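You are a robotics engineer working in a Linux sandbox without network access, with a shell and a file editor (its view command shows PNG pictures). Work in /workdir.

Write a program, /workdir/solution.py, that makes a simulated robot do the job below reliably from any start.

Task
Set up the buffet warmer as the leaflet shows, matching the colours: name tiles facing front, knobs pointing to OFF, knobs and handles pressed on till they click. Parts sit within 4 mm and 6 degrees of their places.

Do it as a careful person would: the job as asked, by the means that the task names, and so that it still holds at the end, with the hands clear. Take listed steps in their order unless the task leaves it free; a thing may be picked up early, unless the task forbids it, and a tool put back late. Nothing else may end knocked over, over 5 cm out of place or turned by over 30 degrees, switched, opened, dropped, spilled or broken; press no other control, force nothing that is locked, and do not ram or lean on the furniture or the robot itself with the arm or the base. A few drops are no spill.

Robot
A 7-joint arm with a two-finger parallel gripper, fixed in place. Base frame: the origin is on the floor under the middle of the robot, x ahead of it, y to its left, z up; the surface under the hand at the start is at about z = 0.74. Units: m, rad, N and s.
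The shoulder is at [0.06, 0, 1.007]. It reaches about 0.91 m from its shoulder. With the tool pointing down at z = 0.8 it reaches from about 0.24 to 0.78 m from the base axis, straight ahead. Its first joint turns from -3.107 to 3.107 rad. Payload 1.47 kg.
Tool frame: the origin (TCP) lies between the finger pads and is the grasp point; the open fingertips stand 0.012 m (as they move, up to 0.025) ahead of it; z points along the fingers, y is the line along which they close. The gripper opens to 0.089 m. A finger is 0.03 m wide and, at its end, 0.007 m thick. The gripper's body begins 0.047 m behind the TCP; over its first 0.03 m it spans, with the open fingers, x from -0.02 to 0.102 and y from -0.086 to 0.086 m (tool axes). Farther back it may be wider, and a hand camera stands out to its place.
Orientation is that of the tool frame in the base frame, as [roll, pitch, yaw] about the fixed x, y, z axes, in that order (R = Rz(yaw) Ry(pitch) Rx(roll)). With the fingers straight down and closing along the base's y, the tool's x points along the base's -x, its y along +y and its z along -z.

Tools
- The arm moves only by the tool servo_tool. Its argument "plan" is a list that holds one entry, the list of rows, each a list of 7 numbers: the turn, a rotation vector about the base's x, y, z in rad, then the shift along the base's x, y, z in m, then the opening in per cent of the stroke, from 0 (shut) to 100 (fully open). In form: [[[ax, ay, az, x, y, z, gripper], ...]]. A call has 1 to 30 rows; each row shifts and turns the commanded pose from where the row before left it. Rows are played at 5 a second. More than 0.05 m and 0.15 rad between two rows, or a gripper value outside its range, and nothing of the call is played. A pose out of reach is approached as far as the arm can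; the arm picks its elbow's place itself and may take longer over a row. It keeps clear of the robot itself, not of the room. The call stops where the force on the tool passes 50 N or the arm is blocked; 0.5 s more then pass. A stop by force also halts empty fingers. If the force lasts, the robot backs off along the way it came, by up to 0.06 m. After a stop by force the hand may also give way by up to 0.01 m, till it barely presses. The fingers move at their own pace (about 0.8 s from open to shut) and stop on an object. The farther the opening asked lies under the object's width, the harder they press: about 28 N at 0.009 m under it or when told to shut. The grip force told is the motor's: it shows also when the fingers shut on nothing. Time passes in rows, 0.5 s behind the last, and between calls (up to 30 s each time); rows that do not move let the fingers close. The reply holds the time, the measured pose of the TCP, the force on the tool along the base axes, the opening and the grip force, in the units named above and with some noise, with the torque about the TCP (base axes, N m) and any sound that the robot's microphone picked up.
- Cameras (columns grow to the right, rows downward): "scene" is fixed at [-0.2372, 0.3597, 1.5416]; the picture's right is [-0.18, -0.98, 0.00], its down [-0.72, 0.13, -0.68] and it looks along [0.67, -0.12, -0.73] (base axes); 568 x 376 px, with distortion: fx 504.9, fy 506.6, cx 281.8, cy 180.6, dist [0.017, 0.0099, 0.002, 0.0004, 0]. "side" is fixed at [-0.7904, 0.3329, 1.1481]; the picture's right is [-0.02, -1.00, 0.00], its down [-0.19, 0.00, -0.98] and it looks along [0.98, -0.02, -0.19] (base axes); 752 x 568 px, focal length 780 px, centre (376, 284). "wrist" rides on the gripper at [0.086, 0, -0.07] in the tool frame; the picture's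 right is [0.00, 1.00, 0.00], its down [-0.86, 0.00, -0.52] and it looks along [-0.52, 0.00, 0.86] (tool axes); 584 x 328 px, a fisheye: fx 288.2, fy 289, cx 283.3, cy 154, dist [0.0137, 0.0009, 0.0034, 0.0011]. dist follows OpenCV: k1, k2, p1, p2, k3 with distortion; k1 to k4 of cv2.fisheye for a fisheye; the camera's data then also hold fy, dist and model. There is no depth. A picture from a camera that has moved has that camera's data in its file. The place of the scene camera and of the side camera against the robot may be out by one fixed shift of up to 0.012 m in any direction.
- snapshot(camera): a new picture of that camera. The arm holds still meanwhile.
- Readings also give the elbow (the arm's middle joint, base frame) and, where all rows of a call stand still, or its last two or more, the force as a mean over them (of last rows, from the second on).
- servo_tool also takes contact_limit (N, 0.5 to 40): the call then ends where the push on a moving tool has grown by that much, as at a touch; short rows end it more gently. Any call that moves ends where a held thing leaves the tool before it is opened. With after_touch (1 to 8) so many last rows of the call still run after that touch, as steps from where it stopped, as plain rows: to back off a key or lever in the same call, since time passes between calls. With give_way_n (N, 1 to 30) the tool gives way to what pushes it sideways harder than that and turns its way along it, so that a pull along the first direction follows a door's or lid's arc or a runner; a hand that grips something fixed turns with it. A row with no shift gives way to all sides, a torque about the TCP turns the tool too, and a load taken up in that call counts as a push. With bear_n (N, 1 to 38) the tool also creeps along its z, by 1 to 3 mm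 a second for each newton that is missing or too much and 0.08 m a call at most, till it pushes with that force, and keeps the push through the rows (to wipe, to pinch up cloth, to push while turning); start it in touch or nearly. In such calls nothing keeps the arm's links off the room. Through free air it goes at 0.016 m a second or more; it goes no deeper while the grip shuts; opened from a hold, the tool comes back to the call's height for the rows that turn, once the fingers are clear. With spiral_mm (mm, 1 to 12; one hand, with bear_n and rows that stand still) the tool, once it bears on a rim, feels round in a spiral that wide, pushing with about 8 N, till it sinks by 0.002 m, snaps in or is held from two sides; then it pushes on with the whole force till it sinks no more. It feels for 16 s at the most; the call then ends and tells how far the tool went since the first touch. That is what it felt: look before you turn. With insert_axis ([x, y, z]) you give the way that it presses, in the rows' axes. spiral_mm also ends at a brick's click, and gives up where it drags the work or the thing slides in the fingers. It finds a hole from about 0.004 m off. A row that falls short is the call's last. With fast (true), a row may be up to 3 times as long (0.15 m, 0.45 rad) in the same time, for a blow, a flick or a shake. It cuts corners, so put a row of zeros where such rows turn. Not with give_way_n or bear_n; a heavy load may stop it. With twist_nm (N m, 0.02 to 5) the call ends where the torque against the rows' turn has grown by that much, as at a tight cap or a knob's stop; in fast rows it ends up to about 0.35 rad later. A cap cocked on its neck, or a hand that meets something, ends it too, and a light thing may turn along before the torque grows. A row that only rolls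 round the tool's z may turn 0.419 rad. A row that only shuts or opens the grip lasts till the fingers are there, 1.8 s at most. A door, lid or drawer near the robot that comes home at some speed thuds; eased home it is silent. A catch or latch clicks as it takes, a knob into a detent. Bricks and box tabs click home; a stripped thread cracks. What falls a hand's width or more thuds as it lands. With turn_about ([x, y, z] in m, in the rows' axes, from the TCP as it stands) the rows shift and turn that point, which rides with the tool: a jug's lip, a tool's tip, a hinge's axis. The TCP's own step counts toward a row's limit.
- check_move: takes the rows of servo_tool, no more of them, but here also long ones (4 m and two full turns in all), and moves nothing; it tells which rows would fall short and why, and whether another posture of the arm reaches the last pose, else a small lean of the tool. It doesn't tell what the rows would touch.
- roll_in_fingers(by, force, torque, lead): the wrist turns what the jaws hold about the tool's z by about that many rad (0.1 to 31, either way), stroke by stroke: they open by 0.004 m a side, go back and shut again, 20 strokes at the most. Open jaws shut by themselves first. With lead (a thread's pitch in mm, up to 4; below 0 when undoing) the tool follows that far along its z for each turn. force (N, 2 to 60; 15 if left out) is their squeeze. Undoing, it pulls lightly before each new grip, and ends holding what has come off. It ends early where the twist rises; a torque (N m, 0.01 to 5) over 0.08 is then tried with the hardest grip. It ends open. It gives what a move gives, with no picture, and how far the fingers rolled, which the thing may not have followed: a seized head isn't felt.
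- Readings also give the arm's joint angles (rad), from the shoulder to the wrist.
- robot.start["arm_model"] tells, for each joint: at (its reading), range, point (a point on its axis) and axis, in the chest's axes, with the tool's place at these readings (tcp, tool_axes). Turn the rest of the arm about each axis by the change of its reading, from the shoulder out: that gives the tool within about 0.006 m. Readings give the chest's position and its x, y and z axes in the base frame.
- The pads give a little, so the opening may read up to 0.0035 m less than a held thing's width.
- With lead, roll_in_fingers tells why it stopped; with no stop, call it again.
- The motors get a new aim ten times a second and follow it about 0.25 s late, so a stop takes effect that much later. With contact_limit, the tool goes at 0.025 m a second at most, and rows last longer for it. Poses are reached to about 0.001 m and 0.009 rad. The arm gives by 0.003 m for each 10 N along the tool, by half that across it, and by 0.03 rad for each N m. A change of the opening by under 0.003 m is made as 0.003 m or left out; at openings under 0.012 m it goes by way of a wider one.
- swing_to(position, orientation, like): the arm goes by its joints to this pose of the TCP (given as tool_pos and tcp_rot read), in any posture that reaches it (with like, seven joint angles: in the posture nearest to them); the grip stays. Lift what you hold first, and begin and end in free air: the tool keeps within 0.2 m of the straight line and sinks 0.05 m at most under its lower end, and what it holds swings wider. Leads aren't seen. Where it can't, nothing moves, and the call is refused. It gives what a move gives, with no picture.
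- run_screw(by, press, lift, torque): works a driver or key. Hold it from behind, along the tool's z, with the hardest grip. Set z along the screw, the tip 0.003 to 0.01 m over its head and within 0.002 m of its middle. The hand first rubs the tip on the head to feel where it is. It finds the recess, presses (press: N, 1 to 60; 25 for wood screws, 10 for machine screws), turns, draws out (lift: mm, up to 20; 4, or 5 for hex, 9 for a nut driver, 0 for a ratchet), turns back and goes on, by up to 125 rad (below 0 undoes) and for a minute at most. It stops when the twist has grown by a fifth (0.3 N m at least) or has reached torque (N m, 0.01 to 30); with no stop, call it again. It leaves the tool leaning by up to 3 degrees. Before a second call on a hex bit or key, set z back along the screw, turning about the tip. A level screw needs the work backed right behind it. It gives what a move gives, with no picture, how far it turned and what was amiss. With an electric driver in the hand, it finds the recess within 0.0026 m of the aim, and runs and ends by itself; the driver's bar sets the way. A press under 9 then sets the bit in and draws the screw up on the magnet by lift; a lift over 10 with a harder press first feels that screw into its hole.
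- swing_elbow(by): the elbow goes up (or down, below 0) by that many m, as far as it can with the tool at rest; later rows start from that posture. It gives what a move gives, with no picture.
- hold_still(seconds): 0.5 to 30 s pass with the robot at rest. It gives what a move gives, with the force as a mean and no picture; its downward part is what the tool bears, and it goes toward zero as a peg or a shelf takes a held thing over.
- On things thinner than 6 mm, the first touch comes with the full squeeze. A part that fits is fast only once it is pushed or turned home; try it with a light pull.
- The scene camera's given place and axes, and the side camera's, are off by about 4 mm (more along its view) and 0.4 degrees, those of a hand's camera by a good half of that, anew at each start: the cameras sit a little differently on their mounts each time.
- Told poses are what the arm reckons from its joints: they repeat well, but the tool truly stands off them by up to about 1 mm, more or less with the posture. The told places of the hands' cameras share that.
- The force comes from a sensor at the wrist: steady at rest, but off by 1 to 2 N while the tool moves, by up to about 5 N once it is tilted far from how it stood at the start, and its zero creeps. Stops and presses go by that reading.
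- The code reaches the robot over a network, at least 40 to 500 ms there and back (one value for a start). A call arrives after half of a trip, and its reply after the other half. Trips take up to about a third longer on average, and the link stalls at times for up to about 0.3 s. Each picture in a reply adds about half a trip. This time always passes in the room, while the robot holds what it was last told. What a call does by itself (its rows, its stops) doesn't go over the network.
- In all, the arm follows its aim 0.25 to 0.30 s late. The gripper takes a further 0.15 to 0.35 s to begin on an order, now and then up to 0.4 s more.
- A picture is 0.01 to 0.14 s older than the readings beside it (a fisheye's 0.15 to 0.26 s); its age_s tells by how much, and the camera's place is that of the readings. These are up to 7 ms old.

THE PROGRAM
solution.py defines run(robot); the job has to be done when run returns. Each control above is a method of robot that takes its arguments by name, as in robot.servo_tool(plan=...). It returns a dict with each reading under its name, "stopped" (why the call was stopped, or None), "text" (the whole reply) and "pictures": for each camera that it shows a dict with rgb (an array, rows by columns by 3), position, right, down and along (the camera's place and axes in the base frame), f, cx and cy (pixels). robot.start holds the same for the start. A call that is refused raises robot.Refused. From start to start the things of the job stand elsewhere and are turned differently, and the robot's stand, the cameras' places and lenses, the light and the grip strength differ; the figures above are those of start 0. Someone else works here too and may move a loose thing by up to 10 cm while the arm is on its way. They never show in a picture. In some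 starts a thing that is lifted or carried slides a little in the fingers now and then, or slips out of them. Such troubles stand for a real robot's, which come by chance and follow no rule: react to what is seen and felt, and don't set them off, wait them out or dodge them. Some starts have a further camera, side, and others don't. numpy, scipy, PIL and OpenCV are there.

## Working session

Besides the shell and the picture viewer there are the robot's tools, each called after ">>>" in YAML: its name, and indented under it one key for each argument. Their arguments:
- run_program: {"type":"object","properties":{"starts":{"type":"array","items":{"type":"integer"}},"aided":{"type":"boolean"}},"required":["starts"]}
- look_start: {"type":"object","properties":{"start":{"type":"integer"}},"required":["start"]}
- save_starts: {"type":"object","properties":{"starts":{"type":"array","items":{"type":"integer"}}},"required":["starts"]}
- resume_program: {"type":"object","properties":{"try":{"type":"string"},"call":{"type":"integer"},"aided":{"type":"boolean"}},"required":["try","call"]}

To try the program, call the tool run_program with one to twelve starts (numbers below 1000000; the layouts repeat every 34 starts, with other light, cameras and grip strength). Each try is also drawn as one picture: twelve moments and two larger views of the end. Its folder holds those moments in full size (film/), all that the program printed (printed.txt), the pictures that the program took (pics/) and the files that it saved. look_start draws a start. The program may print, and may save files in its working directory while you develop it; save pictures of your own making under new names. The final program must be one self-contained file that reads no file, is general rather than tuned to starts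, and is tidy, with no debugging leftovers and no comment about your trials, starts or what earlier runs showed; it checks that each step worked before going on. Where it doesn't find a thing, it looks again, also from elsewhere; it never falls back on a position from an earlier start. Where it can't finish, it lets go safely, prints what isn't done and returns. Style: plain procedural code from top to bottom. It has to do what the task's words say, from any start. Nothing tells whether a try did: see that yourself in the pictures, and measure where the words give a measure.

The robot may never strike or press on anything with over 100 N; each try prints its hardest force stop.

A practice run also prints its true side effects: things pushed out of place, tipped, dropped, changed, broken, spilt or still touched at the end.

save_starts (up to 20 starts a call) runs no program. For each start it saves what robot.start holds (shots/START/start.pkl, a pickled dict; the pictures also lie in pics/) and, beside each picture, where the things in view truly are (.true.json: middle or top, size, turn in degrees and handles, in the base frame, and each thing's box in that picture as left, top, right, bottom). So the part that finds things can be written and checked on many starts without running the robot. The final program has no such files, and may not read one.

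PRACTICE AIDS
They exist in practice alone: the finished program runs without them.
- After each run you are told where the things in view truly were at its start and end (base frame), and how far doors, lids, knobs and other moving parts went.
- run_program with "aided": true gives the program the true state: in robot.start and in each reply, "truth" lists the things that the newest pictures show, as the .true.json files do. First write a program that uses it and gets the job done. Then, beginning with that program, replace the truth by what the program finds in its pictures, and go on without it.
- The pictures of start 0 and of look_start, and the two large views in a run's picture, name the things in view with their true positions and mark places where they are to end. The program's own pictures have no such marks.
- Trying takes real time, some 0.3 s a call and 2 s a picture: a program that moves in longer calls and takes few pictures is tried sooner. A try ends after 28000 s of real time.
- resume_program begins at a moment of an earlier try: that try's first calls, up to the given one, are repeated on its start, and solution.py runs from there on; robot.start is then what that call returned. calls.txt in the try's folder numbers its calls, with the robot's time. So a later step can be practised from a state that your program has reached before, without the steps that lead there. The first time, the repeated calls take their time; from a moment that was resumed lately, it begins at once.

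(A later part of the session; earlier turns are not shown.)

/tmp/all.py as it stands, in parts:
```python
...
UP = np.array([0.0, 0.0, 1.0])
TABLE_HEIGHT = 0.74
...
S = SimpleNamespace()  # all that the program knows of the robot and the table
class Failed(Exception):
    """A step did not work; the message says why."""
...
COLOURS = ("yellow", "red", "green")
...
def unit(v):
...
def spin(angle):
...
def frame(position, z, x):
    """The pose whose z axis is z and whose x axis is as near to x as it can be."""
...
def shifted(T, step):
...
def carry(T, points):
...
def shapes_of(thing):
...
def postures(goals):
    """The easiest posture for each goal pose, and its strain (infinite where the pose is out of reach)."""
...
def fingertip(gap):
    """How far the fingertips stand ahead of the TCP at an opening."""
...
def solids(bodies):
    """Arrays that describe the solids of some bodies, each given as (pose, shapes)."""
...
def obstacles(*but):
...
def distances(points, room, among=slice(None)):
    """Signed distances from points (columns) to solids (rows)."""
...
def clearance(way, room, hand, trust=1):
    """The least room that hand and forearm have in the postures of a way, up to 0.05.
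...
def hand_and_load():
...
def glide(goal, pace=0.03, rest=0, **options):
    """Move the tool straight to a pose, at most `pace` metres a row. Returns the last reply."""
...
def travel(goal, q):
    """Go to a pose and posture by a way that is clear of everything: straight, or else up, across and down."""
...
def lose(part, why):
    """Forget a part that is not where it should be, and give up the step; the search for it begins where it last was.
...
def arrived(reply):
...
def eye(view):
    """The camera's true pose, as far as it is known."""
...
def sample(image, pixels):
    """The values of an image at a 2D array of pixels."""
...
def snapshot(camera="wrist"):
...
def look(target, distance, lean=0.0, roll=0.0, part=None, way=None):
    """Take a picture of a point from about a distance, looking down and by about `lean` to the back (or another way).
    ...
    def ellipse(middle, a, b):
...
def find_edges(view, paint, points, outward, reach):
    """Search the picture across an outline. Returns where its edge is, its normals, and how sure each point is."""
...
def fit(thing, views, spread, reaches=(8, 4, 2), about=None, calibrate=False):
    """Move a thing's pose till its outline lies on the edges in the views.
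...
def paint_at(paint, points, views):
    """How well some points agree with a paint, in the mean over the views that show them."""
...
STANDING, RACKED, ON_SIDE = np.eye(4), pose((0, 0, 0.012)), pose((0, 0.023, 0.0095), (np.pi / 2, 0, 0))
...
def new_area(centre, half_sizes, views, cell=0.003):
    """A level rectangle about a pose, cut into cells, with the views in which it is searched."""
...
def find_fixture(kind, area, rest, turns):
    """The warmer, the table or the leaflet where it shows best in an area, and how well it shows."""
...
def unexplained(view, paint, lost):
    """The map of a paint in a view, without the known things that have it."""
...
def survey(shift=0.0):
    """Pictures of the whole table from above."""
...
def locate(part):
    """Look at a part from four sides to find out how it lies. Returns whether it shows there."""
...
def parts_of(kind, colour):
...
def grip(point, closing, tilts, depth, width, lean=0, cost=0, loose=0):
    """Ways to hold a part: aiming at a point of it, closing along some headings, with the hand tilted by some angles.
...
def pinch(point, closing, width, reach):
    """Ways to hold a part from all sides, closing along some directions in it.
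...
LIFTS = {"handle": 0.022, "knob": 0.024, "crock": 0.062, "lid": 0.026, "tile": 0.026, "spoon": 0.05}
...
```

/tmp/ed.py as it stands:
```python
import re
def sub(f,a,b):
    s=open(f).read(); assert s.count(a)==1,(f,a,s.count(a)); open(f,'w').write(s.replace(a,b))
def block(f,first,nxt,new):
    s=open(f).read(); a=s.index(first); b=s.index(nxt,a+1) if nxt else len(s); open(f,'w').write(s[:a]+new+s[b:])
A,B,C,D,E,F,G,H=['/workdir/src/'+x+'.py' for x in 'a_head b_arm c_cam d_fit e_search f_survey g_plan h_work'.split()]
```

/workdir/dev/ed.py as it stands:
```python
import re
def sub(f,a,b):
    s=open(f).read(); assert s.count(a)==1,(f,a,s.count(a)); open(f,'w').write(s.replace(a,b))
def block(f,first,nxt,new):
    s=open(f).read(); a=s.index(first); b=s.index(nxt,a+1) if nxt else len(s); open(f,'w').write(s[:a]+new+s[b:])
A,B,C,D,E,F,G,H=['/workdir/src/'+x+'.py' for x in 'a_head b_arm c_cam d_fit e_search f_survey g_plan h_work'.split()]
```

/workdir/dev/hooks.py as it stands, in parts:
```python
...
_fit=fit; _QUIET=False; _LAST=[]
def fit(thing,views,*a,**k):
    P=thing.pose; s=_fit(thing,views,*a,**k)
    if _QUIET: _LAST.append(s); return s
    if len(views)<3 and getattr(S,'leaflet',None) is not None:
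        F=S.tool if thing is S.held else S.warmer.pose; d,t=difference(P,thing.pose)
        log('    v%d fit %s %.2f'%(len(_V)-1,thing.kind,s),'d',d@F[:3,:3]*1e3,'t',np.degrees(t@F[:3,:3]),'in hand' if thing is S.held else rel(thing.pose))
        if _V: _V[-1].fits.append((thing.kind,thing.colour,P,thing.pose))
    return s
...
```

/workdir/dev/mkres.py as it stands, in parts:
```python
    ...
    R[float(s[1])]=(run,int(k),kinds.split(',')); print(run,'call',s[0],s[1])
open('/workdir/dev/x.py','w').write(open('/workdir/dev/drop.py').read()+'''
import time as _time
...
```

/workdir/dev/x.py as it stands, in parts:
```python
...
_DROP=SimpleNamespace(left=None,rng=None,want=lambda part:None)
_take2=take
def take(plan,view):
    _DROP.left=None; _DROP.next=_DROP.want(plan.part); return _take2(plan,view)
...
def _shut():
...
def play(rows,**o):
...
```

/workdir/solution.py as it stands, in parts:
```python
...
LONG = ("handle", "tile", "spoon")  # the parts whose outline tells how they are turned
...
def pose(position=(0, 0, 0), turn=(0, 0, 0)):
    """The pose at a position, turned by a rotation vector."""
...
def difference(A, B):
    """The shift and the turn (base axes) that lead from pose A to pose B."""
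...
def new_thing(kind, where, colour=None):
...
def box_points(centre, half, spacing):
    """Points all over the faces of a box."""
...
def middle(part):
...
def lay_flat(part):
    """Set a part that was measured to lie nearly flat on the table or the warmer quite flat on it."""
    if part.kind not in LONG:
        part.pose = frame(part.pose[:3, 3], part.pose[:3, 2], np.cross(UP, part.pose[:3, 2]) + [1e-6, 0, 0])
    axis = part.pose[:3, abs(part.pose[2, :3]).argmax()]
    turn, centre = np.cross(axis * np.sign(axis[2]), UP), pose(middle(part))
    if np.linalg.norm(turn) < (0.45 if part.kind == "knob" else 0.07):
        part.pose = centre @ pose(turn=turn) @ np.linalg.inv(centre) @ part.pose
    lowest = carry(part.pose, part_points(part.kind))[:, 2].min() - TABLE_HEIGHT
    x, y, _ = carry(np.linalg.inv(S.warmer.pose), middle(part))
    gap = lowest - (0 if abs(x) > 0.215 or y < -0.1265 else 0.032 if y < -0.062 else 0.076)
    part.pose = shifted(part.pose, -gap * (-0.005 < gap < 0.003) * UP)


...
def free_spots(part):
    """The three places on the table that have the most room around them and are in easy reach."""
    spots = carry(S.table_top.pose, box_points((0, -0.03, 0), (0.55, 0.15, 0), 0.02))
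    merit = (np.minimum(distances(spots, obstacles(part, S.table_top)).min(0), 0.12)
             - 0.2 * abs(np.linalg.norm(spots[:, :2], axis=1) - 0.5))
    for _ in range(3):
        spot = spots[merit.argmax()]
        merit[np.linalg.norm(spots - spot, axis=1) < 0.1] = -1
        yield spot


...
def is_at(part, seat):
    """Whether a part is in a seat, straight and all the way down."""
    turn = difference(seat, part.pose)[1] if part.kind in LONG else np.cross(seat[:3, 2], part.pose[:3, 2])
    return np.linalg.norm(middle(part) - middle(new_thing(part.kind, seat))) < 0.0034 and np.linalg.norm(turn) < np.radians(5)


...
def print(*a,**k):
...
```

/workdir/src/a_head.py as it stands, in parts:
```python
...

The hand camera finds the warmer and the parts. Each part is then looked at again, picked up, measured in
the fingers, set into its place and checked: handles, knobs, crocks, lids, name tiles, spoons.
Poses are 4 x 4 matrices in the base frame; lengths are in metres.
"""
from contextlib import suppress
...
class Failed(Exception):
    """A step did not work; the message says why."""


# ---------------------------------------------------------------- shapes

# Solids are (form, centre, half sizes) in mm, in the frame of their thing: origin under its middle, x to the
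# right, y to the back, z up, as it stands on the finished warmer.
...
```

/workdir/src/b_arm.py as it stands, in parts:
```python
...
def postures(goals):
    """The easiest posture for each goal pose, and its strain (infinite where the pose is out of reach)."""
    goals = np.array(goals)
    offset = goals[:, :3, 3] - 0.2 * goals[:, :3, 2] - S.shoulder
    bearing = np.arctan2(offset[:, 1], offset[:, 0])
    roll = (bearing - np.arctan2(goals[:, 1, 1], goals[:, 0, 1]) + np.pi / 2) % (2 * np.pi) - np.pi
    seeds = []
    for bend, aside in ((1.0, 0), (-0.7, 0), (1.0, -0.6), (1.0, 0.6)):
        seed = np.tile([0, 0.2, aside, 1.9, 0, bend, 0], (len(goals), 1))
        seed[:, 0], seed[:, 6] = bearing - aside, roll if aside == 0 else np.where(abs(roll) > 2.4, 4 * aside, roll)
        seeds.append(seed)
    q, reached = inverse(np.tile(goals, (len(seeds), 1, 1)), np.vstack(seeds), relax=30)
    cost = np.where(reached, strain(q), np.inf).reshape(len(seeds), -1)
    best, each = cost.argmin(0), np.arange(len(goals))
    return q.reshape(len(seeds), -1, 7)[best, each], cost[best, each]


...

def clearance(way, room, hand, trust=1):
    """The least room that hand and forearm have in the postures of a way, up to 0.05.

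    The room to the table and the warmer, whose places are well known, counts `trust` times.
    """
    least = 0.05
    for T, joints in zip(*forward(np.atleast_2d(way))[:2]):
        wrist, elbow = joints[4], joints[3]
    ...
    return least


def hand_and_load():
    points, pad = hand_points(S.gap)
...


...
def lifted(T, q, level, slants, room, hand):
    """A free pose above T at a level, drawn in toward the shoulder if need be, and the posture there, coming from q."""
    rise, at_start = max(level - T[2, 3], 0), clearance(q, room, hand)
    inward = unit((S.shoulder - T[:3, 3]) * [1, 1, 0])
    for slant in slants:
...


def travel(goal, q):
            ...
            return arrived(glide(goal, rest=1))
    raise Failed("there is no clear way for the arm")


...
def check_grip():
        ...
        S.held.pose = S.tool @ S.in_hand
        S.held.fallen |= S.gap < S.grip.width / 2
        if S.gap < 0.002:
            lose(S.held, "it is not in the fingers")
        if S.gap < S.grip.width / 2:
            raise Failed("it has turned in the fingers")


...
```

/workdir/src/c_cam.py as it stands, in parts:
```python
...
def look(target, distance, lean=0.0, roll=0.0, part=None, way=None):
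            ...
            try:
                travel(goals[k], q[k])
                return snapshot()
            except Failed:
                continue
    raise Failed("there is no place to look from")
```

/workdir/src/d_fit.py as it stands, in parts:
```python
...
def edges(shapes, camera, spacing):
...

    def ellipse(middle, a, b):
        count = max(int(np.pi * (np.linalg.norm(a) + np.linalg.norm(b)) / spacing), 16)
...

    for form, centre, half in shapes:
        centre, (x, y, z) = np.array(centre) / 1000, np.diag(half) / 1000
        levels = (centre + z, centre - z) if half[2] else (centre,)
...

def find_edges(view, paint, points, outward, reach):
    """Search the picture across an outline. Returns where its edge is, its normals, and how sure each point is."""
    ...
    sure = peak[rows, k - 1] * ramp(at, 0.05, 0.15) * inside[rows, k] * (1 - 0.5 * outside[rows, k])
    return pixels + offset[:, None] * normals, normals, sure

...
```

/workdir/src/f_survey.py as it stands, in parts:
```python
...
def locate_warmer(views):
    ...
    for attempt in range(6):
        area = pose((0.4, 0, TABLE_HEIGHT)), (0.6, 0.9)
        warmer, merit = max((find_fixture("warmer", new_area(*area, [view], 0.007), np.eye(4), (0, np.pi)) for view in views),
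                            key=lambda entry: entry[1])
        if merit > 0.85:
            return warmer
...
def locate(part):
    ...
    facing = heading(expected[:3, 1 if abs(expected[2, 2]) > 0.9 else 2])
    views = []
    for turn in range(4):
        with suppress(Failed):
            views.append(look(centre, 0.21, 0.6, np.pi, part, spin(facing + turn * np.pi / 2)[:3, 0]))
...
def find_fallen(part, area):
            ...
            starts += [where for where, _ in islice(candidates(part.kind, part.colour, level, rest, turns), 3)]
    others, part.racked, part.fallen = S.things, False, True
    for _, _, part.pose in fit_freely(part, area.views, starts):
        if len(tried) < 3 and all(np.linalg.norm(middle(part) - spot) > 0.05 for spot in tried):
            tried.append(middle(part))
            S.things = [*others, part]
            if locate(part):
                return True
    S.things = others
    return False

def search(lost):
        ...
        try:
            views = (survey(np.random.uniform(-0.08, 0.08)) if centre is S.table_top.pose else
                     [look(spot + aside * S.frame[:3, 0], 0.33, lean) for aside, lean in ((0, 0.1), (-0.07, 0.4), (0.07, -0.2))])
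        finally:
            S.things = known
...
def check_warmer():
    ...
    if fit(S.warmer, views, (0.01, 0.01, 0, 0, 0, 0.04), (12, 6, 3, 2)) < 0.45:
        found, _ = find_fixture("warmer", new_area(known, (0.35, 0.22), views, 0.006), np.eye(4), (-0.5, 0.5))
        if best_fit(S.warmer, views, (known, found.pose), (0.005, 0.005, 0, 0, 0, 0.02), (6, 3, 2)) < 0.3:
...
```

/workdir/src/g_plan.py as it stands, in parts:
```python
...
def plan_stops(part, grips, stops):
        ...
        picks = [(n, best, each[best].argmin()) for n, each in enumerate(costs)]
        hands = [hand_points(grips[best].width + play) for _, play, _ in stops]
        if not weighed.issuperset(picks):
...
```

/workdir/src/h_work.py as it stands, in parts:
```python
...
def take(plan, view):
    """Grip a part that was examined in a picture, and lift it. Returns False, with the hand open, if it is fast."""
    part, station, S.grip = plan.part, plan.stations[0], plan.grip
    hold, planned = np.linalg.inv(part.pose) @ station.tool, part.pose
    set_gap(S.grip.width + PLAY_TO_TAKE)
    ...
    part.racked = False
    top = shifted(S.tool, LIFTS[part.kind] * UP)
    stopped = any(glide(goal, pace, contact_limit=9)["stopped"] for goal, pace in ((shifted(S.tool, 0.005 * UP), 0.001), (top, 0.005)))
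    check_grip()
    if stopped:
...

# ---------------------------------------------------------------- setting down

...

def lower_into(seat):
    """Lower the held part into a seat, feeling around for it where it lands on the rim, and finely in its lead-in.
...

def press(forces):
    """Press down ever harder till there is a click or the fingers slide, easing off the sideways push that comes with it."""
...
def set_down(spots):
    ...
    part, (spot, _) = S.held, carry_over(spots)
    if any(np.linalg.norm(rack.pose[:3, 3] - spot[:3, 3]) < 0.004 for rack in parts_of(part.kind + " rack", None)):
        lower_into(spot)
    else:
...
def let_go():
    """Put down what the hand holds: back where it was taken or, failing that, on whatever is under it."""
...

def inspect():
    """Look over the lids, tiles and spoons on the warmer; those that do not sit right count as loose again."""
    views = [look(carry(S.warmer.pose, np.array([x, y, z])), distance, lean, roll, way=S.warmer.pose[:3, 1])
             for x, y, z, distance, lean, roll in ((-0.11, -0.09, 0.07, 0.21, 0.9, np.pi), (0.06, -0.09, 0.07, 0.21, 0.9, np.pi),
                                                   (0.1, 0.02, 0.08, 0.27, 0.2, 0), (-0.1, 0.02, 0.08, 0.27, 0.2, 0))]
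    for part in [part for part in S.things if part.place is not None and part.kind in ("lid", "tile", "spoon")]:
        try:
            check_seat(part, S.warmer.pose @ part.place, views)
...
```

View /workdir/view/a.png

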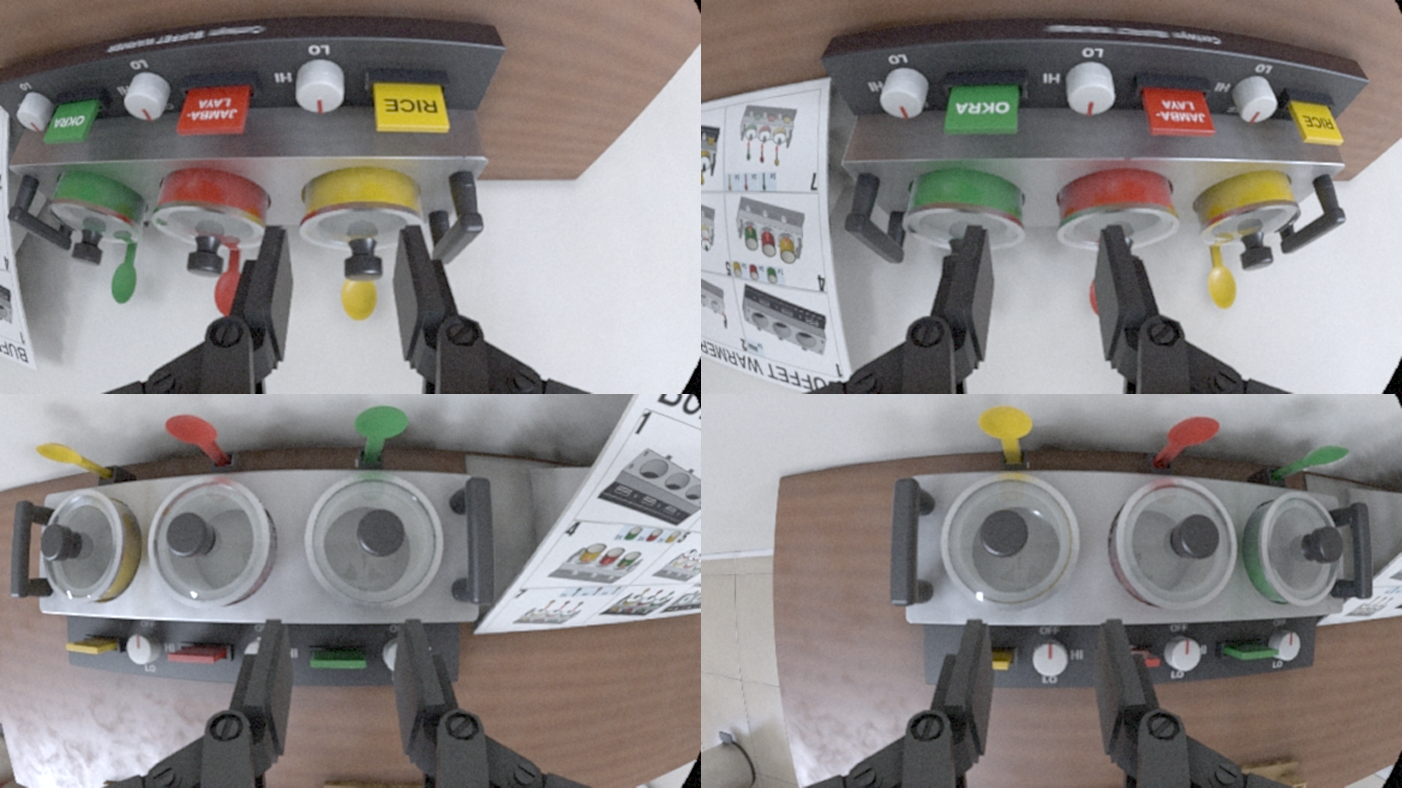

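```bash
cd /workdir; grep -B16 -m1 "t1571 v177" runs/030_start25/log.txt | sed 's/  */ /g' | cut -c1-170; grep -B7 -m1 "knob: the fingers did not" runs/030_start25/log.txt | sed 's/  */ /g' | cut -c1-200; grep -h "SITS" runs/029*/log.txt runs/03*/log.txt | grep -E "lid|crock" | python -c "
import sys,re,numpy as np
R=[]
for l in sys.stdin:
    a=re.findall(r'\[(.*?)\]',l); d=np.array(a[0].split(),float); t=np.array(a[1].split(),float); R.append((np.linalg.norm(d),np.linalg.norm(t[:2])))
R=np.array(R); print(len(R),np.sort(R[:,0])[-22:].round(1),np.sort(R[:,1])[-22:].round(1))"; ./mk; python -m pyflakes solution.py; awk 'length>130' solution.py | wc -l; awk 'length>120' solution.py | wc -l; wc solution.py
```

```text
 TRUE located-est [ 366. -191.8 -26.2] yaw 88.2 tilt 0
 STOPOVER lid 3s None
 v170 fit lid 0.87 d [0.6 0.3 0. ] t [0. 0. 0.] [ 282.8 -263.1 0.2] r[0. 0. 1.5]
 shows 0.89
t1504 TAKE lid None cost 0.0 w29 grip z [ 0. -0. -1.] x [-0. 1. -0.] at [ 282.8 -263.1 0.2] r[0. 0. 1.5] [-0.2 0.3 -0. 2. 0. 0.9 0.1]
 v171 fit lid 0.81 d [ 0.4 -0.3 0. ] t [0. 0. 0.] [ 283.3 -263.4 0.2] r[0. 0. 1.5]
 shows 0.86
 t1520 play {} asked [0. 0. 0.] went [0.1 0.1 0.1] F [ 0.1 -0.7 0.1] gap 29.6 | 
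 v172 fit lid 0.23 d [-0.1 0. -0.1] t [ 0. -0.1 -0. ] in hand
 slid [-0.2 -0. 8.9]
 TRUE in hand-est [-0.7 1.4 0.6] yaw 148.4 tilt 7
 v172 fit warmer 0.80 d [ 0.4 0.6 -0. ] t [0. 0. 0.] [0. 0. 0.] r[0. 0. 0.]
 above 7.0 at [0. 0.] -15.1 F [ 0.6 -0.4 0.3] off [-0. -0.3] gap 30.0
 t1543 play {'bear_n': 5, 'insert_axis': [0, 0, -1]} asked [0. 0. 0.] went [ 0.9 0.1 -1.6] F [-0.9 -2.1 3.6] gap 29.6 | 
 t1545 NEWPOS crock lid [576. 298. 862.] tilt 4 yaw 87.0 tool [577.1 299.3 896.2] was []
 v177 FREE lid 214 0.50 [ 2.8 -1. 97.2] r[ -0.7 -3.9 -14.9]; 212 0.50 [ 2.8 -1. 97.2] r[-1.1 -3.9 -2.9]
t1571 v177 LOCATE lid None True [ 1.3 -0.5 97.2] r[ 0. -0. -106.9] tilt 0
 shows 0.75
t476 TAKE knob None cost 1.6 w30 grip z [-0. 0.2 -1. ] x [-0.3 1. 0.2] at [-224.4 -174.6 0.1] r[0. 0. 0.4] [ 1. -0.1 0. 2.6 0. 0.4 -0.1]
 v53 fit knob 0.67 d [ 0. -0.3 0. ] t [0. 0. 0.] [-224.4 -174.9 0.1] r[0. 0. 0.4]
 shows 0.76
 t484 NEWPOS white heat knob [318. 291. 750.] tilt 0 yaw -40.0 tool [289.4 334.6 815.8] was [array([316., 277., 750.]), array([391., 244., 750.]), array([441., 303., 782.])]
 t485 NEWPOS white heat knob [335. 256. 750.] tilt 0 yaw -40.0 tool [289.4 334.7 814.7] was [array([391., 244., 750.]), array([441., 303., 782.]), array([318., 291., 750.])]
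 t491 play {} asked [0. 0. 0.] went [-0.5 -0.4 0.4] F [ 0. -0.5 0. ] gap 0.0 | 
a knob: the fingers did not get hold of it
141 [1.6 1.6 1.6 1.6 1.6 1.7 1.8 1.8 1.8 1.9 2.  2.  2.3 2.5 2.5 2.5 2.8 2.9
 2.9 2.9 3.3 3.3] [0.6 0.6 0.6 0.6 0.6 0.7 0.7 0.7 0.7 0.7 0.8 0.8 0.8 0.8 0.9 0.9 0.9 1.
 1.  1.9 4.7 4.7]
11
55
 1776 11946 89466 solution.py
python3.13: No module named pyflakes
```

```bash
cd /workdir; python - <<'E'
import sys; sys.path.insert(0,'/workdir/dev')
from ed import *
sub(E,'''(0.45 if part.kind == "knob" else 0.07):''','''{"knob": 0.45, "crock": 0.03, "lid": 0.03}.get(part.kind, 0.07):''')
sub(H,'''    turn = difference(seat, part.pose)[1] if part.kind in LONG else np.cross(seat[:3, 2], part.pose[:3, 2])
    return np.linalg.norm(middle(part) - middle(new_thing(part.kind, seat))) < 0.0034 and np.linalg.norm(turn) < np.radians(5)
''','''    if part.kind in LONG:
        straight = np.linalg.norm(difference(seat, part.pose)[1]) < np.radians(5)
    else:
        straight = seat[:3, 2] @ part.pose[:3, 2] > np.cos(np.radians(2.5))
    return straight and np.linalg.norm(middle(part) - middle(new_thing(part.kind, seat))) < 0.0034
''')
sub(G,"box_points((0, -0.03, 0), (0.55, 0.15, 0), 0.02)","box_points((0, -0.01, 0), (0.53, 0.14, 0), 0.02)")
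E
./mk; awk 'length>124{print FILENAME":"FNR": "$0}' src/*.py; python - <<'E'
import ast,re
src=open('/workdir/solution.py').read(); t=ast.parse(src)
names=[]
for n in t.body:
    if isinstance(n,(ast.FunctionDef,ast.ClassDef)): names.append(n.name)
    elif isinstance(n,ast.Assign): names+=[x.id for tt in n.targets for x in ast.walk(tt) if isinstance(x,ast.Name)]
    elif isinstance(n,(ast.Import,ast.ImportFrom)): names+=[a.asname or a.name for a in n.names]
loads={x.id for x in ast.walk(t) if isinstance(x,ast.Name) and isinstance(x.ctx,ast.Load)}
print('unused',[n for n in names if n not in loads]); print('dups',{n for n in names if names.count(n)>1})
import builtins
for f in [n for n in t.body if isinstance(n,ast.FunctionDef)]:
    st={x.id for x in ast.walk(f) if isinstance(x,ast.Name) and isinstance(x.ctx,ast.Store)}|{a.arg for x in ast.walk(f) if isinstance(x,ast.arguments) for a in x.args+([x.vararg] if x.vararg else [])+([x.kwarg] if x.kwarg else [])}|{x.name for x in ast.walk(f) if isinstance(x,(ast.FunctionDef,ast.ExceptHandler)) and x is not f}
    ld={x.id for x in ast.walk(f) if isinstance(x,ast.Name) and isinstance(x.ctx,ast.Load)}
    if st-ld-{'_',None}: print(f.name,'unused',st-ld-{'_',None})
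    if ld-st-set(names)-set(dir(builtins)): print(f.name,'undefined',ld-st-set(names)-set(dir(builtins)))
    if st&set(names): print(f.name,'shadows',st&set(names))
at=re.findall(r'\bS\.(\w+)',src); print('S once',[a for a in set(at) if at.count(a)<2])
E
```

```text
src/a_head.py:67:     "knob": [("light", (20,), 0, [("disc", (0, 0, 20.3), (14, 14, 0))]), ("grey", (), 2, [("disc", (0, 0, 10.1), (15, 15, 10.1))])],
src/a_head.py:68:     "crock": [("own", (76,), 0, [("disc", (0, 0, z), (r, r, h)) for z, r, h in ((70.3, 48, 6), (48, 46.5, 17), (16, 44.5, 16))]),
src/b_arm.py:60:             + 3 * np.maximum(0.25 - q[..., 5], 0) + 4 * np.maximum(-0.7 - q[..., 1], 0) + 4 * np.maximum(q[..., 3] - 2.7, 0))
src/b_arm.py:174:     out[bowls, :, 0] = np.hypot(local[bowls, :, 0], local[bowls, :, 2] * halves[bowls, :1] / halves[bowls, 2:]) - halves[bowls, :1]
src/b_arm.py:262:         if way is not None and clearance(way[-1], room, hand) > 0.03 and clearance(way, room, hand) > min(at_start - 0.002, 0.008):
src/b_arm.py:291:     with_it = [thing for thing in S.things if part.racked and (thing.kind, thing.racked) in ((part.kind, True), (part.kind + " rack", False))]
src/d_fit.py:60:     bodies = [(other.pose, shapes_of(other)) for other in S.things if other is not thing and other.kind not in ("table", "unseen")]
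src/d_fit.py:214:     """Turn a tile's pose so that its name is on the front, above the middle; in doubt, as near as can be to what is expected."""
src/d_fit.py:226:             count, strokes = count + shown.sum(1), strokes + (shown * abs(shade[:, 2:] - shade[:, :-2]).reshape(2, -1)).sum(1)
src/d_fit.py:228:         found.append((upper - lower - 0.004 * np.linalg.norm(difference(expected, centred)[1]), centred @ pose((0, 0, -0.022))))
src/e_search.py:133:         painted = {paint: total + shown * sample(unexplained(view, paint, part), pixels) for paint, total in painted.items()}
src/e_search.py:154:         lines = [(paint, *(carry(tilt, points) / area.cell @ [(1, 0), (1j, 0), (0, 1)]).T, carry(tilt, outward) @ (1, 1j, 0))
src/e_search.py:164:                 places, levels, outward = place[:, None] + np.outer(turn, places), level[:, None] + levels.real, np.outer(turn, outward)
src/e_search.py:169:             place, level, turn = place[best] + noise[0] + 1j * noise[1], level[best] + noise[2], turn[best] * np.exp(0.1j * noise[3])
src/e_search.py:179:     to_warmer, to_leaflet = (distances(cores, solids([(thing.pose, shapes_of(thing))])).min() for thing in (S.warmer, S.leaflet))
src/e_search.py:183:             and to_warmer > -0.004 and to_leaflet > 0.012 and all(np.linalg.norm(twin - middle(part)) > 0.012 for twin in twins))
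src/f_survey.py:6:          + [(kind, colour, 1) for kind in ("spoon", "tile") for colour in COLOURS] + [("handle", None, 2), ("knob", None, 3)])
src/f_survey.py:13:         warmer, merit = max((find_fixture("warmer", new_area(*area, [view], 0.007), np.eye(4), (0, np.pi)) for view in views),
src/f_survey.py:41:     table, _ = find_fixture("table", new_area(S.frame @ pose((0.2, -0.1, 0)), (0.85, 0.42), views, 0.006), np.eye(4), (-0.25, 0.25))
src/f_survey.py:52:     warmer.pose = max((warmer.pose, warmer.pose @ spin(np.pi)), key=lambda T: paint_at("dark", carry(T, panel), views).mean())
src/f_survey.py:97:         part.pose, other = sorted(ends, key=lambda end: -max(unit(eye(view)[:3, 3] - centre) @ end[:3, 2] for view in views))
src/f_survey.py:105:     """Search an area for a part that may lie anyhow, and look closely at the likeliest spots. Returns whether it was found."""
src/f_survey.py:128:                      [look(spot + aside * S.frame[:3, 0], 0.33, lean) for aside, lean in ((0, 0.1), (-0.07, 0.4), (0.07, -0.2))])
src/g_plan.py:31:             tool = frame(tip, plane @ way, np.cross(axis, plane @ way) * (1 - 2 * hand)) @ pose((0, 0, -fingertip(width / 1000)))
src/g_plan.py:38:     "handle": [hold for x in (0, -15, 15) for hold in grip((x, 0, 40), (90, 270), range(-50, 51, 10), 19.5, 17.5, cost=abs(x) / 10)]
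src/g_plan.py:54:            "spoon": pinch((0, 0, 62), [X], 12, (2.3, 12)) + pinch((0, 0, 104), [X], 34, (2.5, 22)) + pinch((0, 0, 62), [Y], 6, (5, 12)),
src/g_plan.py:168:     If it cannot go to a ready pose, it is laid down so that it can next; failing that, it is moved into the open as it lies.
src/h_work.py:66:     if part.racked and not any(np.allclose(rack.pose, part.pose, atol=0.02) for rack in parts_of(part.kind + " rack", None)):
src/h_work.py:70:     stopped = any(glide(goal, pace, contact_limit=9)["stopped"] for goal, pace in ((shifted(S.tool, 0.005 * UP), 0.001), (top, 0.005)))
src/h_work.py:84: TAPS = [(0, 0), (0, 2.6)] + [(radius * np.cos(angle), radius * np.sin(angle)) for radius, count in ((1, 6), (1.9, 12), (2.8, 16))
src/h_work.py:167:     """Press down ever harder till there is a click or the fingers slide, easing off the sideways push that comes with it."""
src/h_work.py:242:             play([np.r_[turn / count, 0, 0, 0]] * count + [np.zeros(6)] * 2, turn_about=(middle(knob) - S.tool[:3, 3]).tolist())
src/h_work.py:397:              for x, y, z, distance, lean, roll in ((-0.11, -0.09, 0.07, 0.21, 0.9, np.pi), (0.06, -0.09, 0.07, 0.21, 0.9, np.pi),
unused ['run']
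dups set()
clearance shadows {'middle'}
edges shadows {'middle'}
find_edges shadows {'steps'}
plan_stops shadows {'play'}
take shadows {'station'}
lower_into shadows {'play'}
S once []
```

```bash
cd /workdir; cat runs/02[69]*/printed.txt | grep -c "turned in the"; python - <<'E'
import sys; sys.path.insert(0,'/workdir/dev')
from ed import *
# behaviour
sub(B,'''        S.held.fallen |= S.gap < S.grip.width / 2
        if S.gap < 0.002:
            lose(S.held, "it is not in the fingers")
        if S.gap < S.grip.width / 2:
            raise Failed("it has turned in the fingers")
''','''        S.held.fallen |= S.gap < S.grip.width / 2  # it has turned in the fingers, or left them
        if S.gap < 0.002:
            lose(S.held, "it is not in the fingers")
''')
sub(A,'''    """A step did not work; the message says why."""
''','''    """A step did not work; the message says why."""


class NoWay(Failed):
    """The arm cannot get somewhere without touching something."""
''')
sub(B,'raise Failed("there is no clear way for the arm")','raise NoWay("there is no clear way for the arm")')
sub(C,'''            try:
                travel(goals[k], q[k])
                return snapshot()
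            except Failed:
                continue
    raise Failed("there is no place to look from")''','''            with suppress(NoWay):
                travel(goals[k], q[k])
                return snapshot()
    raise NoWay("there is no place to look from")''')
sub(F,"with suppress(Failed):","with suppress(NoWay):")
sub(F,'''    views = []
    for turn in range(4):''','''    views = []
    for turn in range(4):''')
sub(F,'''            S.things = [*others, part]
            if locate(part):
                return True
    S.things = others
    return False''','''            S.things = [*others, part]
            if locate(part):
                return True
    S.things = others
    return False''')
sub(F,'''    others, part.racked, part.fallen = S.things, False, True
''','''    others, part.racked, part.fallen = [thing for thing in S.things if thing is not part], False, True
''')
# wording and layout
sub(A,'''The hand camera finds the warmer and the parts. Each part is then looked at again, picked up, measured in
the fingers, set into its place and checked: handles, knobs, crocks, lids, name tiles, spoons.
''','''The hand camera finds the warmer and the parts. Each part is then looked at again, picked up, measured in
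the fingers, set into its place and checked: handles, knobs, crocks, lids, name tiles, spoons. A part that
has been moved or has slipped out is searched for and, where it lies badly, turned upright first.
''')
sub(A,'''    "knob": [("light", (20,), 0, [("disc", (0, 0, 20.3), (14, 14, 0))]), ("grey",''','''    "knob": [("light", (20,), 0, [("disc", (0, 0, 20.3), (14, 14, 0))]),
             ("grey",''')
sub(A,'''(r, r, h)) for z, r, h in ((70.3,''','''(r, r, h))
                                  for z, r, h in ((70.3,''')
sub(B,''' + 4 * np.maximum(-0.7 - q[..., 1], 0) + 4 * np.maximum(q[..., 3] - 2.7, 0))''',''' + 4 * np.maximum(-0.7 - q[..., 1], 0)
            + 4 * np.maximum(q[..., 3] - 2.7, 0))''')
sub(B,'''    out[bowls, :, 0] = np.hypot(local[bowls, :, 0], local[bowls, :, 2] * halves[bowls, :1] / halves[bowls, 2:]) - halves[bowls, :1]
''','''    squeezed = local[bowls, :, 2] * halves[bowls, :1] / halves[bowls, 2:]
    out[bowls, :, 0] = np.hypot(local[bowls, :, 0], squeezed) - halves[bowls, :1]
''')
sub(B,'''    rise, at_start = max(level - T[2, 3], 0), clearance(q, room, hand)
''','''    rise, least = max(level - T[2, 3], 0), min(clearance(q, room, hand) - 0.002, 0.008)
''')
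sub(B,"> min(at_start - 0.002, 0.008):","> least:")
sub(B,'''    with_it = [thing for thing in S.things if part.racked and (thing.kind, thing.racked) in ((part.kind, True), (part.kind + " rack", False))]
    S.things = [thing for thing in S.things if not any(thing is gone for gone in (part, *with_it))]
''','''    with_it = ((part.kind, True), (part.kind + " rack", False)) if part.racked else ()
    S.things = [thing for thing in S.things if thing is not part and (thing.kind, thing.racked) not in with_it]
''')
s=open(B).read(); a=s.index("def clearance("); b=s.index("def hand_and_load"); s=s[:a]+s[a:b].replace("middle","centre")+s[b:]; open(B,'w').write(s)
s=open(D).read(); a=s.index("    def ellipse(middle"); b=s.index("    for form, centre, half in shapes:\n        centre, (x"); s=s[:a]+s[a:b].replace("middle","about")+s[b:]
a=s.index("def find_edges("); b=s.index("def fit("); s=s[:a]+s[a:b].replace("steps","offsets").replace("offset = ","shift = ").replace("offset[:, None]","shift[:, None]")+s[b:]; open(D,'w').write(s)
sub(D,'''    bodies = [(other.pose, shapes_of(other)) for other in S.things if other is not thing and other.kind not in ("table", "unseen")]
''','''    bodies = [(other.pose, shapes_of(other)) for other in S.things
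              if other is not thing and other.kind not in ("table", "unseen")]
''')
sub(D,"above the middle; in doubt, as near as can be to what is expected.","above the middle; in doubt, as is expected.")
sub(D,'''            count, strokes = count + shown.sum(1), strokes + (shown * abs(shade[:, 2:] - shade[:, :-2]).reshape(2, -1)).sum(1)
        upper, lower = strokes / count
        found.append((upper - lower - 0.004 * np.linalg.norm(difference(expected, centred)[1]), centred @ pose((0, 0, -0.022))))
''','''            count = count + shown.sum(1)
            strokes = strokes + (shown * abs(shade[:, 2:] - shade[:, :-2]).reshape(2, -1)).sum(1)
        (upper, lower), surprise = strokes / count, np.linalg.norm(difference(expected, centred)[1])
        found.append((upper - lower - 0.004 * surprise, centred @ pose((0, 0, -0.022))))
''')
sub(E,'''        painted = {paint: total + shown * sample(unexplained(view, paint, part), pixels) for paint, total in painted.items()}
''','''        for paint in painted:
            painted[paint] = painted[paint] + shown * sample(unexplained(view, paint, part), pixels)
''')
sub(E,'''        lines = [(paint, *(carry(tilt, points) / area.cell @ [(1, 0), (1j, 0), (0, 1)]).T, carry(tilt, outward) @ (1, 1j, 0))
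                 for paint''','''        lines = [(paint, *(carry(tilt, points) / area.cell @ [(1, 0), (1j, 0), (0, 1)]).T,
                  carry(tilt, outward) @ (1, 1j, 0)) for paint''')
sub(E,'''                places, levels, outward = place[:, None] + np.outer(turn, places), level[:, None] + levels.real, np.outer(turn, outward)
''','''                places, outward = place[:, None] + np.outer(turn, places), np.outer(turn, outward)
                levels = level[:, None] + levels.real
''')
sub(E,'''            place, level, turn = place[best] + noise[0] + 1j * noise[1], level[best] + noise[2], turn[best] * np.exp(0.1j * noise[3])
''','''            place, level = place[best] + noise[0] + 1j * noise[1], level[best] + noise[2]
            turn = turn[best] * np.exp(0.1j * noise[3])
''')
sub(E,'''    to_warmer, to_leaflet = (distances(cores, solids([(thing.pose, shapes_of(thing))])).min() for thing in (S.warmer, S.leaflet))
''','''    to_warmer, to_leaflet = (distances(cores, solids([(thing.pose, shapes_of(thing))])).min()
                             for thing in (S.warmer, S.leaflet))
''')
sub(E,"to_leaflet > 0.012 and all(","to_leaflet > 0.012\n            and all(")
sub(F,'''for colour in COLOURS] + [("handle", None, 2)''','''for colour in COLOURS]
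         + [("handle", None, 2)''')
sub(F,'''        area = pose((0.4, 0, TABLE_HEIGHT)), (0.6, 0.9)
        warmer, merit = max((find_fixture("warmer", new_area(*area, [view], 0.007), np.eye(4), (0, np.pi)) for view in views),
                            key=lambda entry: entry[1])
''','''        areas = [new_area(pose((0.4, 0, TABLE_HEIGHT)), (0.6, 0.9), [view], 0.007) for view in views]
        warmer, merit = max((find_fixture("warmer", area, STANDING, (0, np.pi)) for area in areas), key=lambda e: e[1])
''')
sub(F,'''    table, _ = find_fixture("table", new_area(S.frame @ pose((0.2, -0.1, 0)), (0.85, 0.42), views, 0.006), np.eye(4), (-0.25, 0.25))
''','''    table, _ = find_fixture("table", new_area(S.frame @ pose((0.2, -0.1, 0)), (0.85, 0.42), views, 0.006),
                            STANDING, (-0.25, 0.25))
''')
sub(F,"views, 0.006), np.eye(4), (-0.5, 0.5))","views, 0.006), STANDING, (-0.5, 0.5))")
sub(F,'''    warmer.pose = max((warmer.pose, warmer.pose @ spin(np.pi)), key=lambda T: paint_at("dark", carry(T, panel), views).mean())
''','''    either_way = warmer.pose, warmer.pose @ spin(np.pi)
    warmer.pose = max(either_way, key=lambda T: paint_at("dark", carry(T, panel), views).mean())
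''')
sub(F,'''        part.pose, other = sorted(ends, key=lambda end: -max(unit(eye(view)[:3, 3] - centre) @ end[:3, 2] for view in views))
''','''        sights = unit(np.array([eye(view)[:3, 3] for view in views]) - centre)
        part.pose, other = sorted(ends, key=lambda end: -(sights @ end[:3, 2]).max())
''')
sub(F,"Search an area for a part that may lie anyhow, and look closely at the likeliest spots. Returns whether it was found.","Search an area for a part that may lie anyhow, with a close look at the likeliest spots. Returns if it is found.")
sub(F,'''            views = (survey(np.random.uniform(-0.08, 0.08)) if centre is S.table_top.pose else
                     [look(spot + aside * S.frame[:3, 0], 0.33, lean) for aside, lean in ((0, 0.1), (-0.07, 0.4), (0.07, -0.2))])
''','''            if centre is S.table_top.pose:
                views = survey(np.random.uniform(-0.08, 0.08))
            else:
                views = [look(spot + x * S.frame[:3, 0], 0.33, lean) for x, lean in ((0, 0.1), (-0.07, 0.4), (0.07, -0.2))]
''')
sub(G,'''            tool = frame(tip, plane @ way, np.cross(axis, plane @ way) * (1 - 2 * hand)) @ pose((0, 0, -fingertip(width / 1000)))
            holds.append(SimpleNamespace(tool=tool, width''','''            at_tip = frame(tip, plane @ way, np.cross(axis, plane @ way) * (1 - 2 * hand))
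            tool = at_tip @ pose((0, 0, -fingertip(width / 1000)))
            holds.append(SimpleNamespace(tool=tool, width''')
sub(G,'''[hold for x in (0, -15, 15) for hold in grip(''','''[hold for x in (0, -15, 15)
               for hold in grip(''')
sub(G,'''34, (2.5, 22)) + pinch(''','''34, (2.5, 22))
                    + pinch(''')
sub(G,"If it cannot go to a ready pose, it is laid down so that it can next; failing that, it is moved into the open as it lies.","If it cannot go to a ready pose, it is laid down so that it can next, or else moved into the open as it lies.")
sub(G,"for _, play, _ in stops]","for _, slack, _ in stops]"); sub(G,"width + play)","width + slack)")
s=open(H).read()
a=s.index("def take("); b=s.index("# ---------------------------------------------------------------- setting down"); s=s[:a]+s[a:b].replace("part, station, S.grip","part, start, S.grip").replace("station.","start.")+s[b:]
a=s.index("def lower_into("); b=s.index("def press("); s=s[:a]+s[a:b].replace("play","slack")+s[b:]; open(H,'w').write(s)
sub(H,'''    if part.racked and not any(np.allclose(rack.pose, part.pose, atol=0.02) for rack in parts_of(part.kind + " rack", None)):
''','''    if part.racked and not is_rack(part.kind, part.pose):
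''')
sub(H,'''    if any(np.linalg.norm(rack.pose[:3, 3] - spot[:3, 3]) < 0.004 for rack in parts_of(part.kind + " rack", None)):
''','''    if is_rack(part.kind, spot):
''')
sub(H,'''def take(''','''def is_rack(kind, where):
    return any(np.linalg.norm(rack.pose[:3, 3] - where[:3, 3]) < 0.005 for rack in parts_of(kind + " rack", None))


def take(''')
sub(H,'''    top = shifted(S.tool, LIFTS[part.kind] * UP)
    stopped = any(glide(goal, pace, contact_limit=9)["stopped"] for goal, pace in ((shifted(S.tool, 0.005 * UP), 0.001), (top, 0.005)))
''','''    stages = (shifted(S.tool, 0.005 * UP), 0.001), (shifted(S.tool, LIFTS[part.kind] * UP), 0.005)
    stopped = any(glide(goal, pace, contact_limit=9)["stopped"] for goal, pace in stages)
''')
sub(H,'''np.sin(angle)) for radius, count in ((1, 6)''','''np.sin(angle))
                             for radius, count in ((1, 6)''')
sub(H,"Press down ever harder till there is a click or the fingers slide, easing off the sideways push that comes with it.","Press down ever harder till there is a click or the fingers slide, easing off any sideways push.")
sub(H,'''            play([np.r_[turn / count, 0, 0, 0]] * count + [np.zeros(6)] * 2, turn_about=(middle(knob) - S.tool[:3, 3]).tolist())
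''','''            play([np.r_[turn / count, 0, 0, 0]] * count + [np.zeros(6)] * 2,
                 turn_about=(middle(knob) - S.tool[:3, 3]).tolist())
''')
block(H,"def inspect():","    for part in [part for part",'''def inspect():
    """Look over the lids, tiles and spoons on the warmer; those that do not sit right count as loose again."""
    from_front = [((x, -0.09, 0.07), 0.21, 0.9, np.pi) for x in (-0.11, 0.06)]
    from_above = [((x, 0.02, 0.08), 0.27, 0.2, 0) for x in (0.1, -0.1)]
    views = [look(carry(S.warmer.pose, np.array(spot)), *how, way=S.warmer.pose[:3, 1])
             for spot, *how in from_front + from_above]
''')
E
./mk; awk 'length>125{print FILENAME":"FNR": "$0}' src/*.py; sed -n '/^def inspect/,/^def run/p' src/h_work.py
(cat dev/drop.py; cat <<'E'

_R=np.random.default_rng(); _KINDS=list(_R.choice(['handle','knob','crock','lid','tile'],2,replace=False,p=[.17,.3,.23,.15,.15])); _STEP=SimpleNamespace(n=0)
class _Enough(Exception): pass
def _want(part):
    if part.kind not in _KINDS or part.fallen or S.reply['time_s']>1500: return None
    return _R.uniform(.1,.35)
_DROP.want=_want
_let2=_let
def _let():
    if S.held.kind in _KINDS: _KINDS.remove(S.held.kind)
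    _let2()
_co=carry_over
def carry_over(targets):
    p=S.held
    if p.kind in('knob','tile') and p.kind in _KINDS and not p.fallen and _DROP.left is not None:
        _DROP.left=None; room,hand=obstacles(),hand_and_load(); c=S.frame@pose((_R.uniform(-.2,.2),-.19,0))
        for _ in range(40):
            axis=spin(_R.uniform(0,7))[:3,0]; T=pose(turn=axis*_R.uniform(.7,1.1))@S.tool; T[:3,3]=c[:3,3]+_R.uniform(.09,.16)*UP
            q,cost=postures([T])
            if cost[0]<3 and clearance(q[0],room,hand)>.025:
                try: travel(T,q[0])
                except NoWay: continue
                _let(); arrived(_shut())
    return _co(targets)
_se2=search
def search(lost):
    _STEP.n+=1
    if _STEP.n>3: raise _Enough()
    return _se2(lost)
_ds=do_step
def do_step(kind,colour,place):
    if S.reply['time_s']>2100: raise Failed('dev time is up')
    _STEP.n=0
    try: _ds(kind,colour,place)
    except (Failed,_Enough) as e:
        print('GAVE UP',kind,colour,e); let_go(); raise Failed('dev gave up')
E
) > dev/x.py; ./mk dev/x.py; rm -rf /tmp/src_032; cp -r src /tmp/src_032; cd dev; timeout 100 python t78.py a 030_start25 | cut -c1-100; timeout 60 python t81.py a 030_start24:56 030_start25:22 030_start28:169| cut -c1-120
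```

```text
0
def inspect():
    """Look over the lids, tiles and spoons on the warmer; those that do not sit right count as loose again."""
    from_front = [((x, -0.09, 0.07), 0.21, 0.9, np.pi) for x in (-0.11, 0.06)]
    from_above = [((x, 0.02, 0.08), 0.27, 0.2, 0) for x in (0.1, -0.1)]
    views = [look(carry(S.warmer.pose, np.array(spot)), *how, way=S.warmer.pose[:3, 1])
             for spot, *how in from_front + from_above]
    for part in [part for part in S.things if part.place is not None and part.kind in ("lid", "tile", "spoon")]:
        try:
            check_seat(part, S.warmer.pose @ part.place, views)
        except Failed as why:
            print(f"{name(part.kind, part.colour)}: {why}")
            part.place = None


def run(robot):
25:16 handle 14s 91 0.63 [  33. -195.   25.] t6
25:67 crock 13s 121 0.52 [-360.  -89.   38.] t1
25:159 lid 10s 22 0.30 [ 13. -62.  81.] t96 | 22 0.34 [167. -13.  75.] t15 | 11 0.26 [-43. -58.  76.
25:204 spoon 7s 70 0.68 [  48. -260.   75.] t0
24:56 knob True [ -57.2 -133.3   14.3] t90 y [ 0. -0.  1.] | 40 0.39 t111 | 33 0.35 t38 | 32 0.35 t31 | 29 0.33 t16
25:22 handle False [ 160.6 -118.3   22.2] t2 y [-0.  1.  0.] | 
28:169 tile True [-124.6 -139.6   22.1] t0 y [-0.  1.  0.] | 138 0.77 t180 | 126 0.77 t90 | 124 0.76 t90 | 116 0.76 t0
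```

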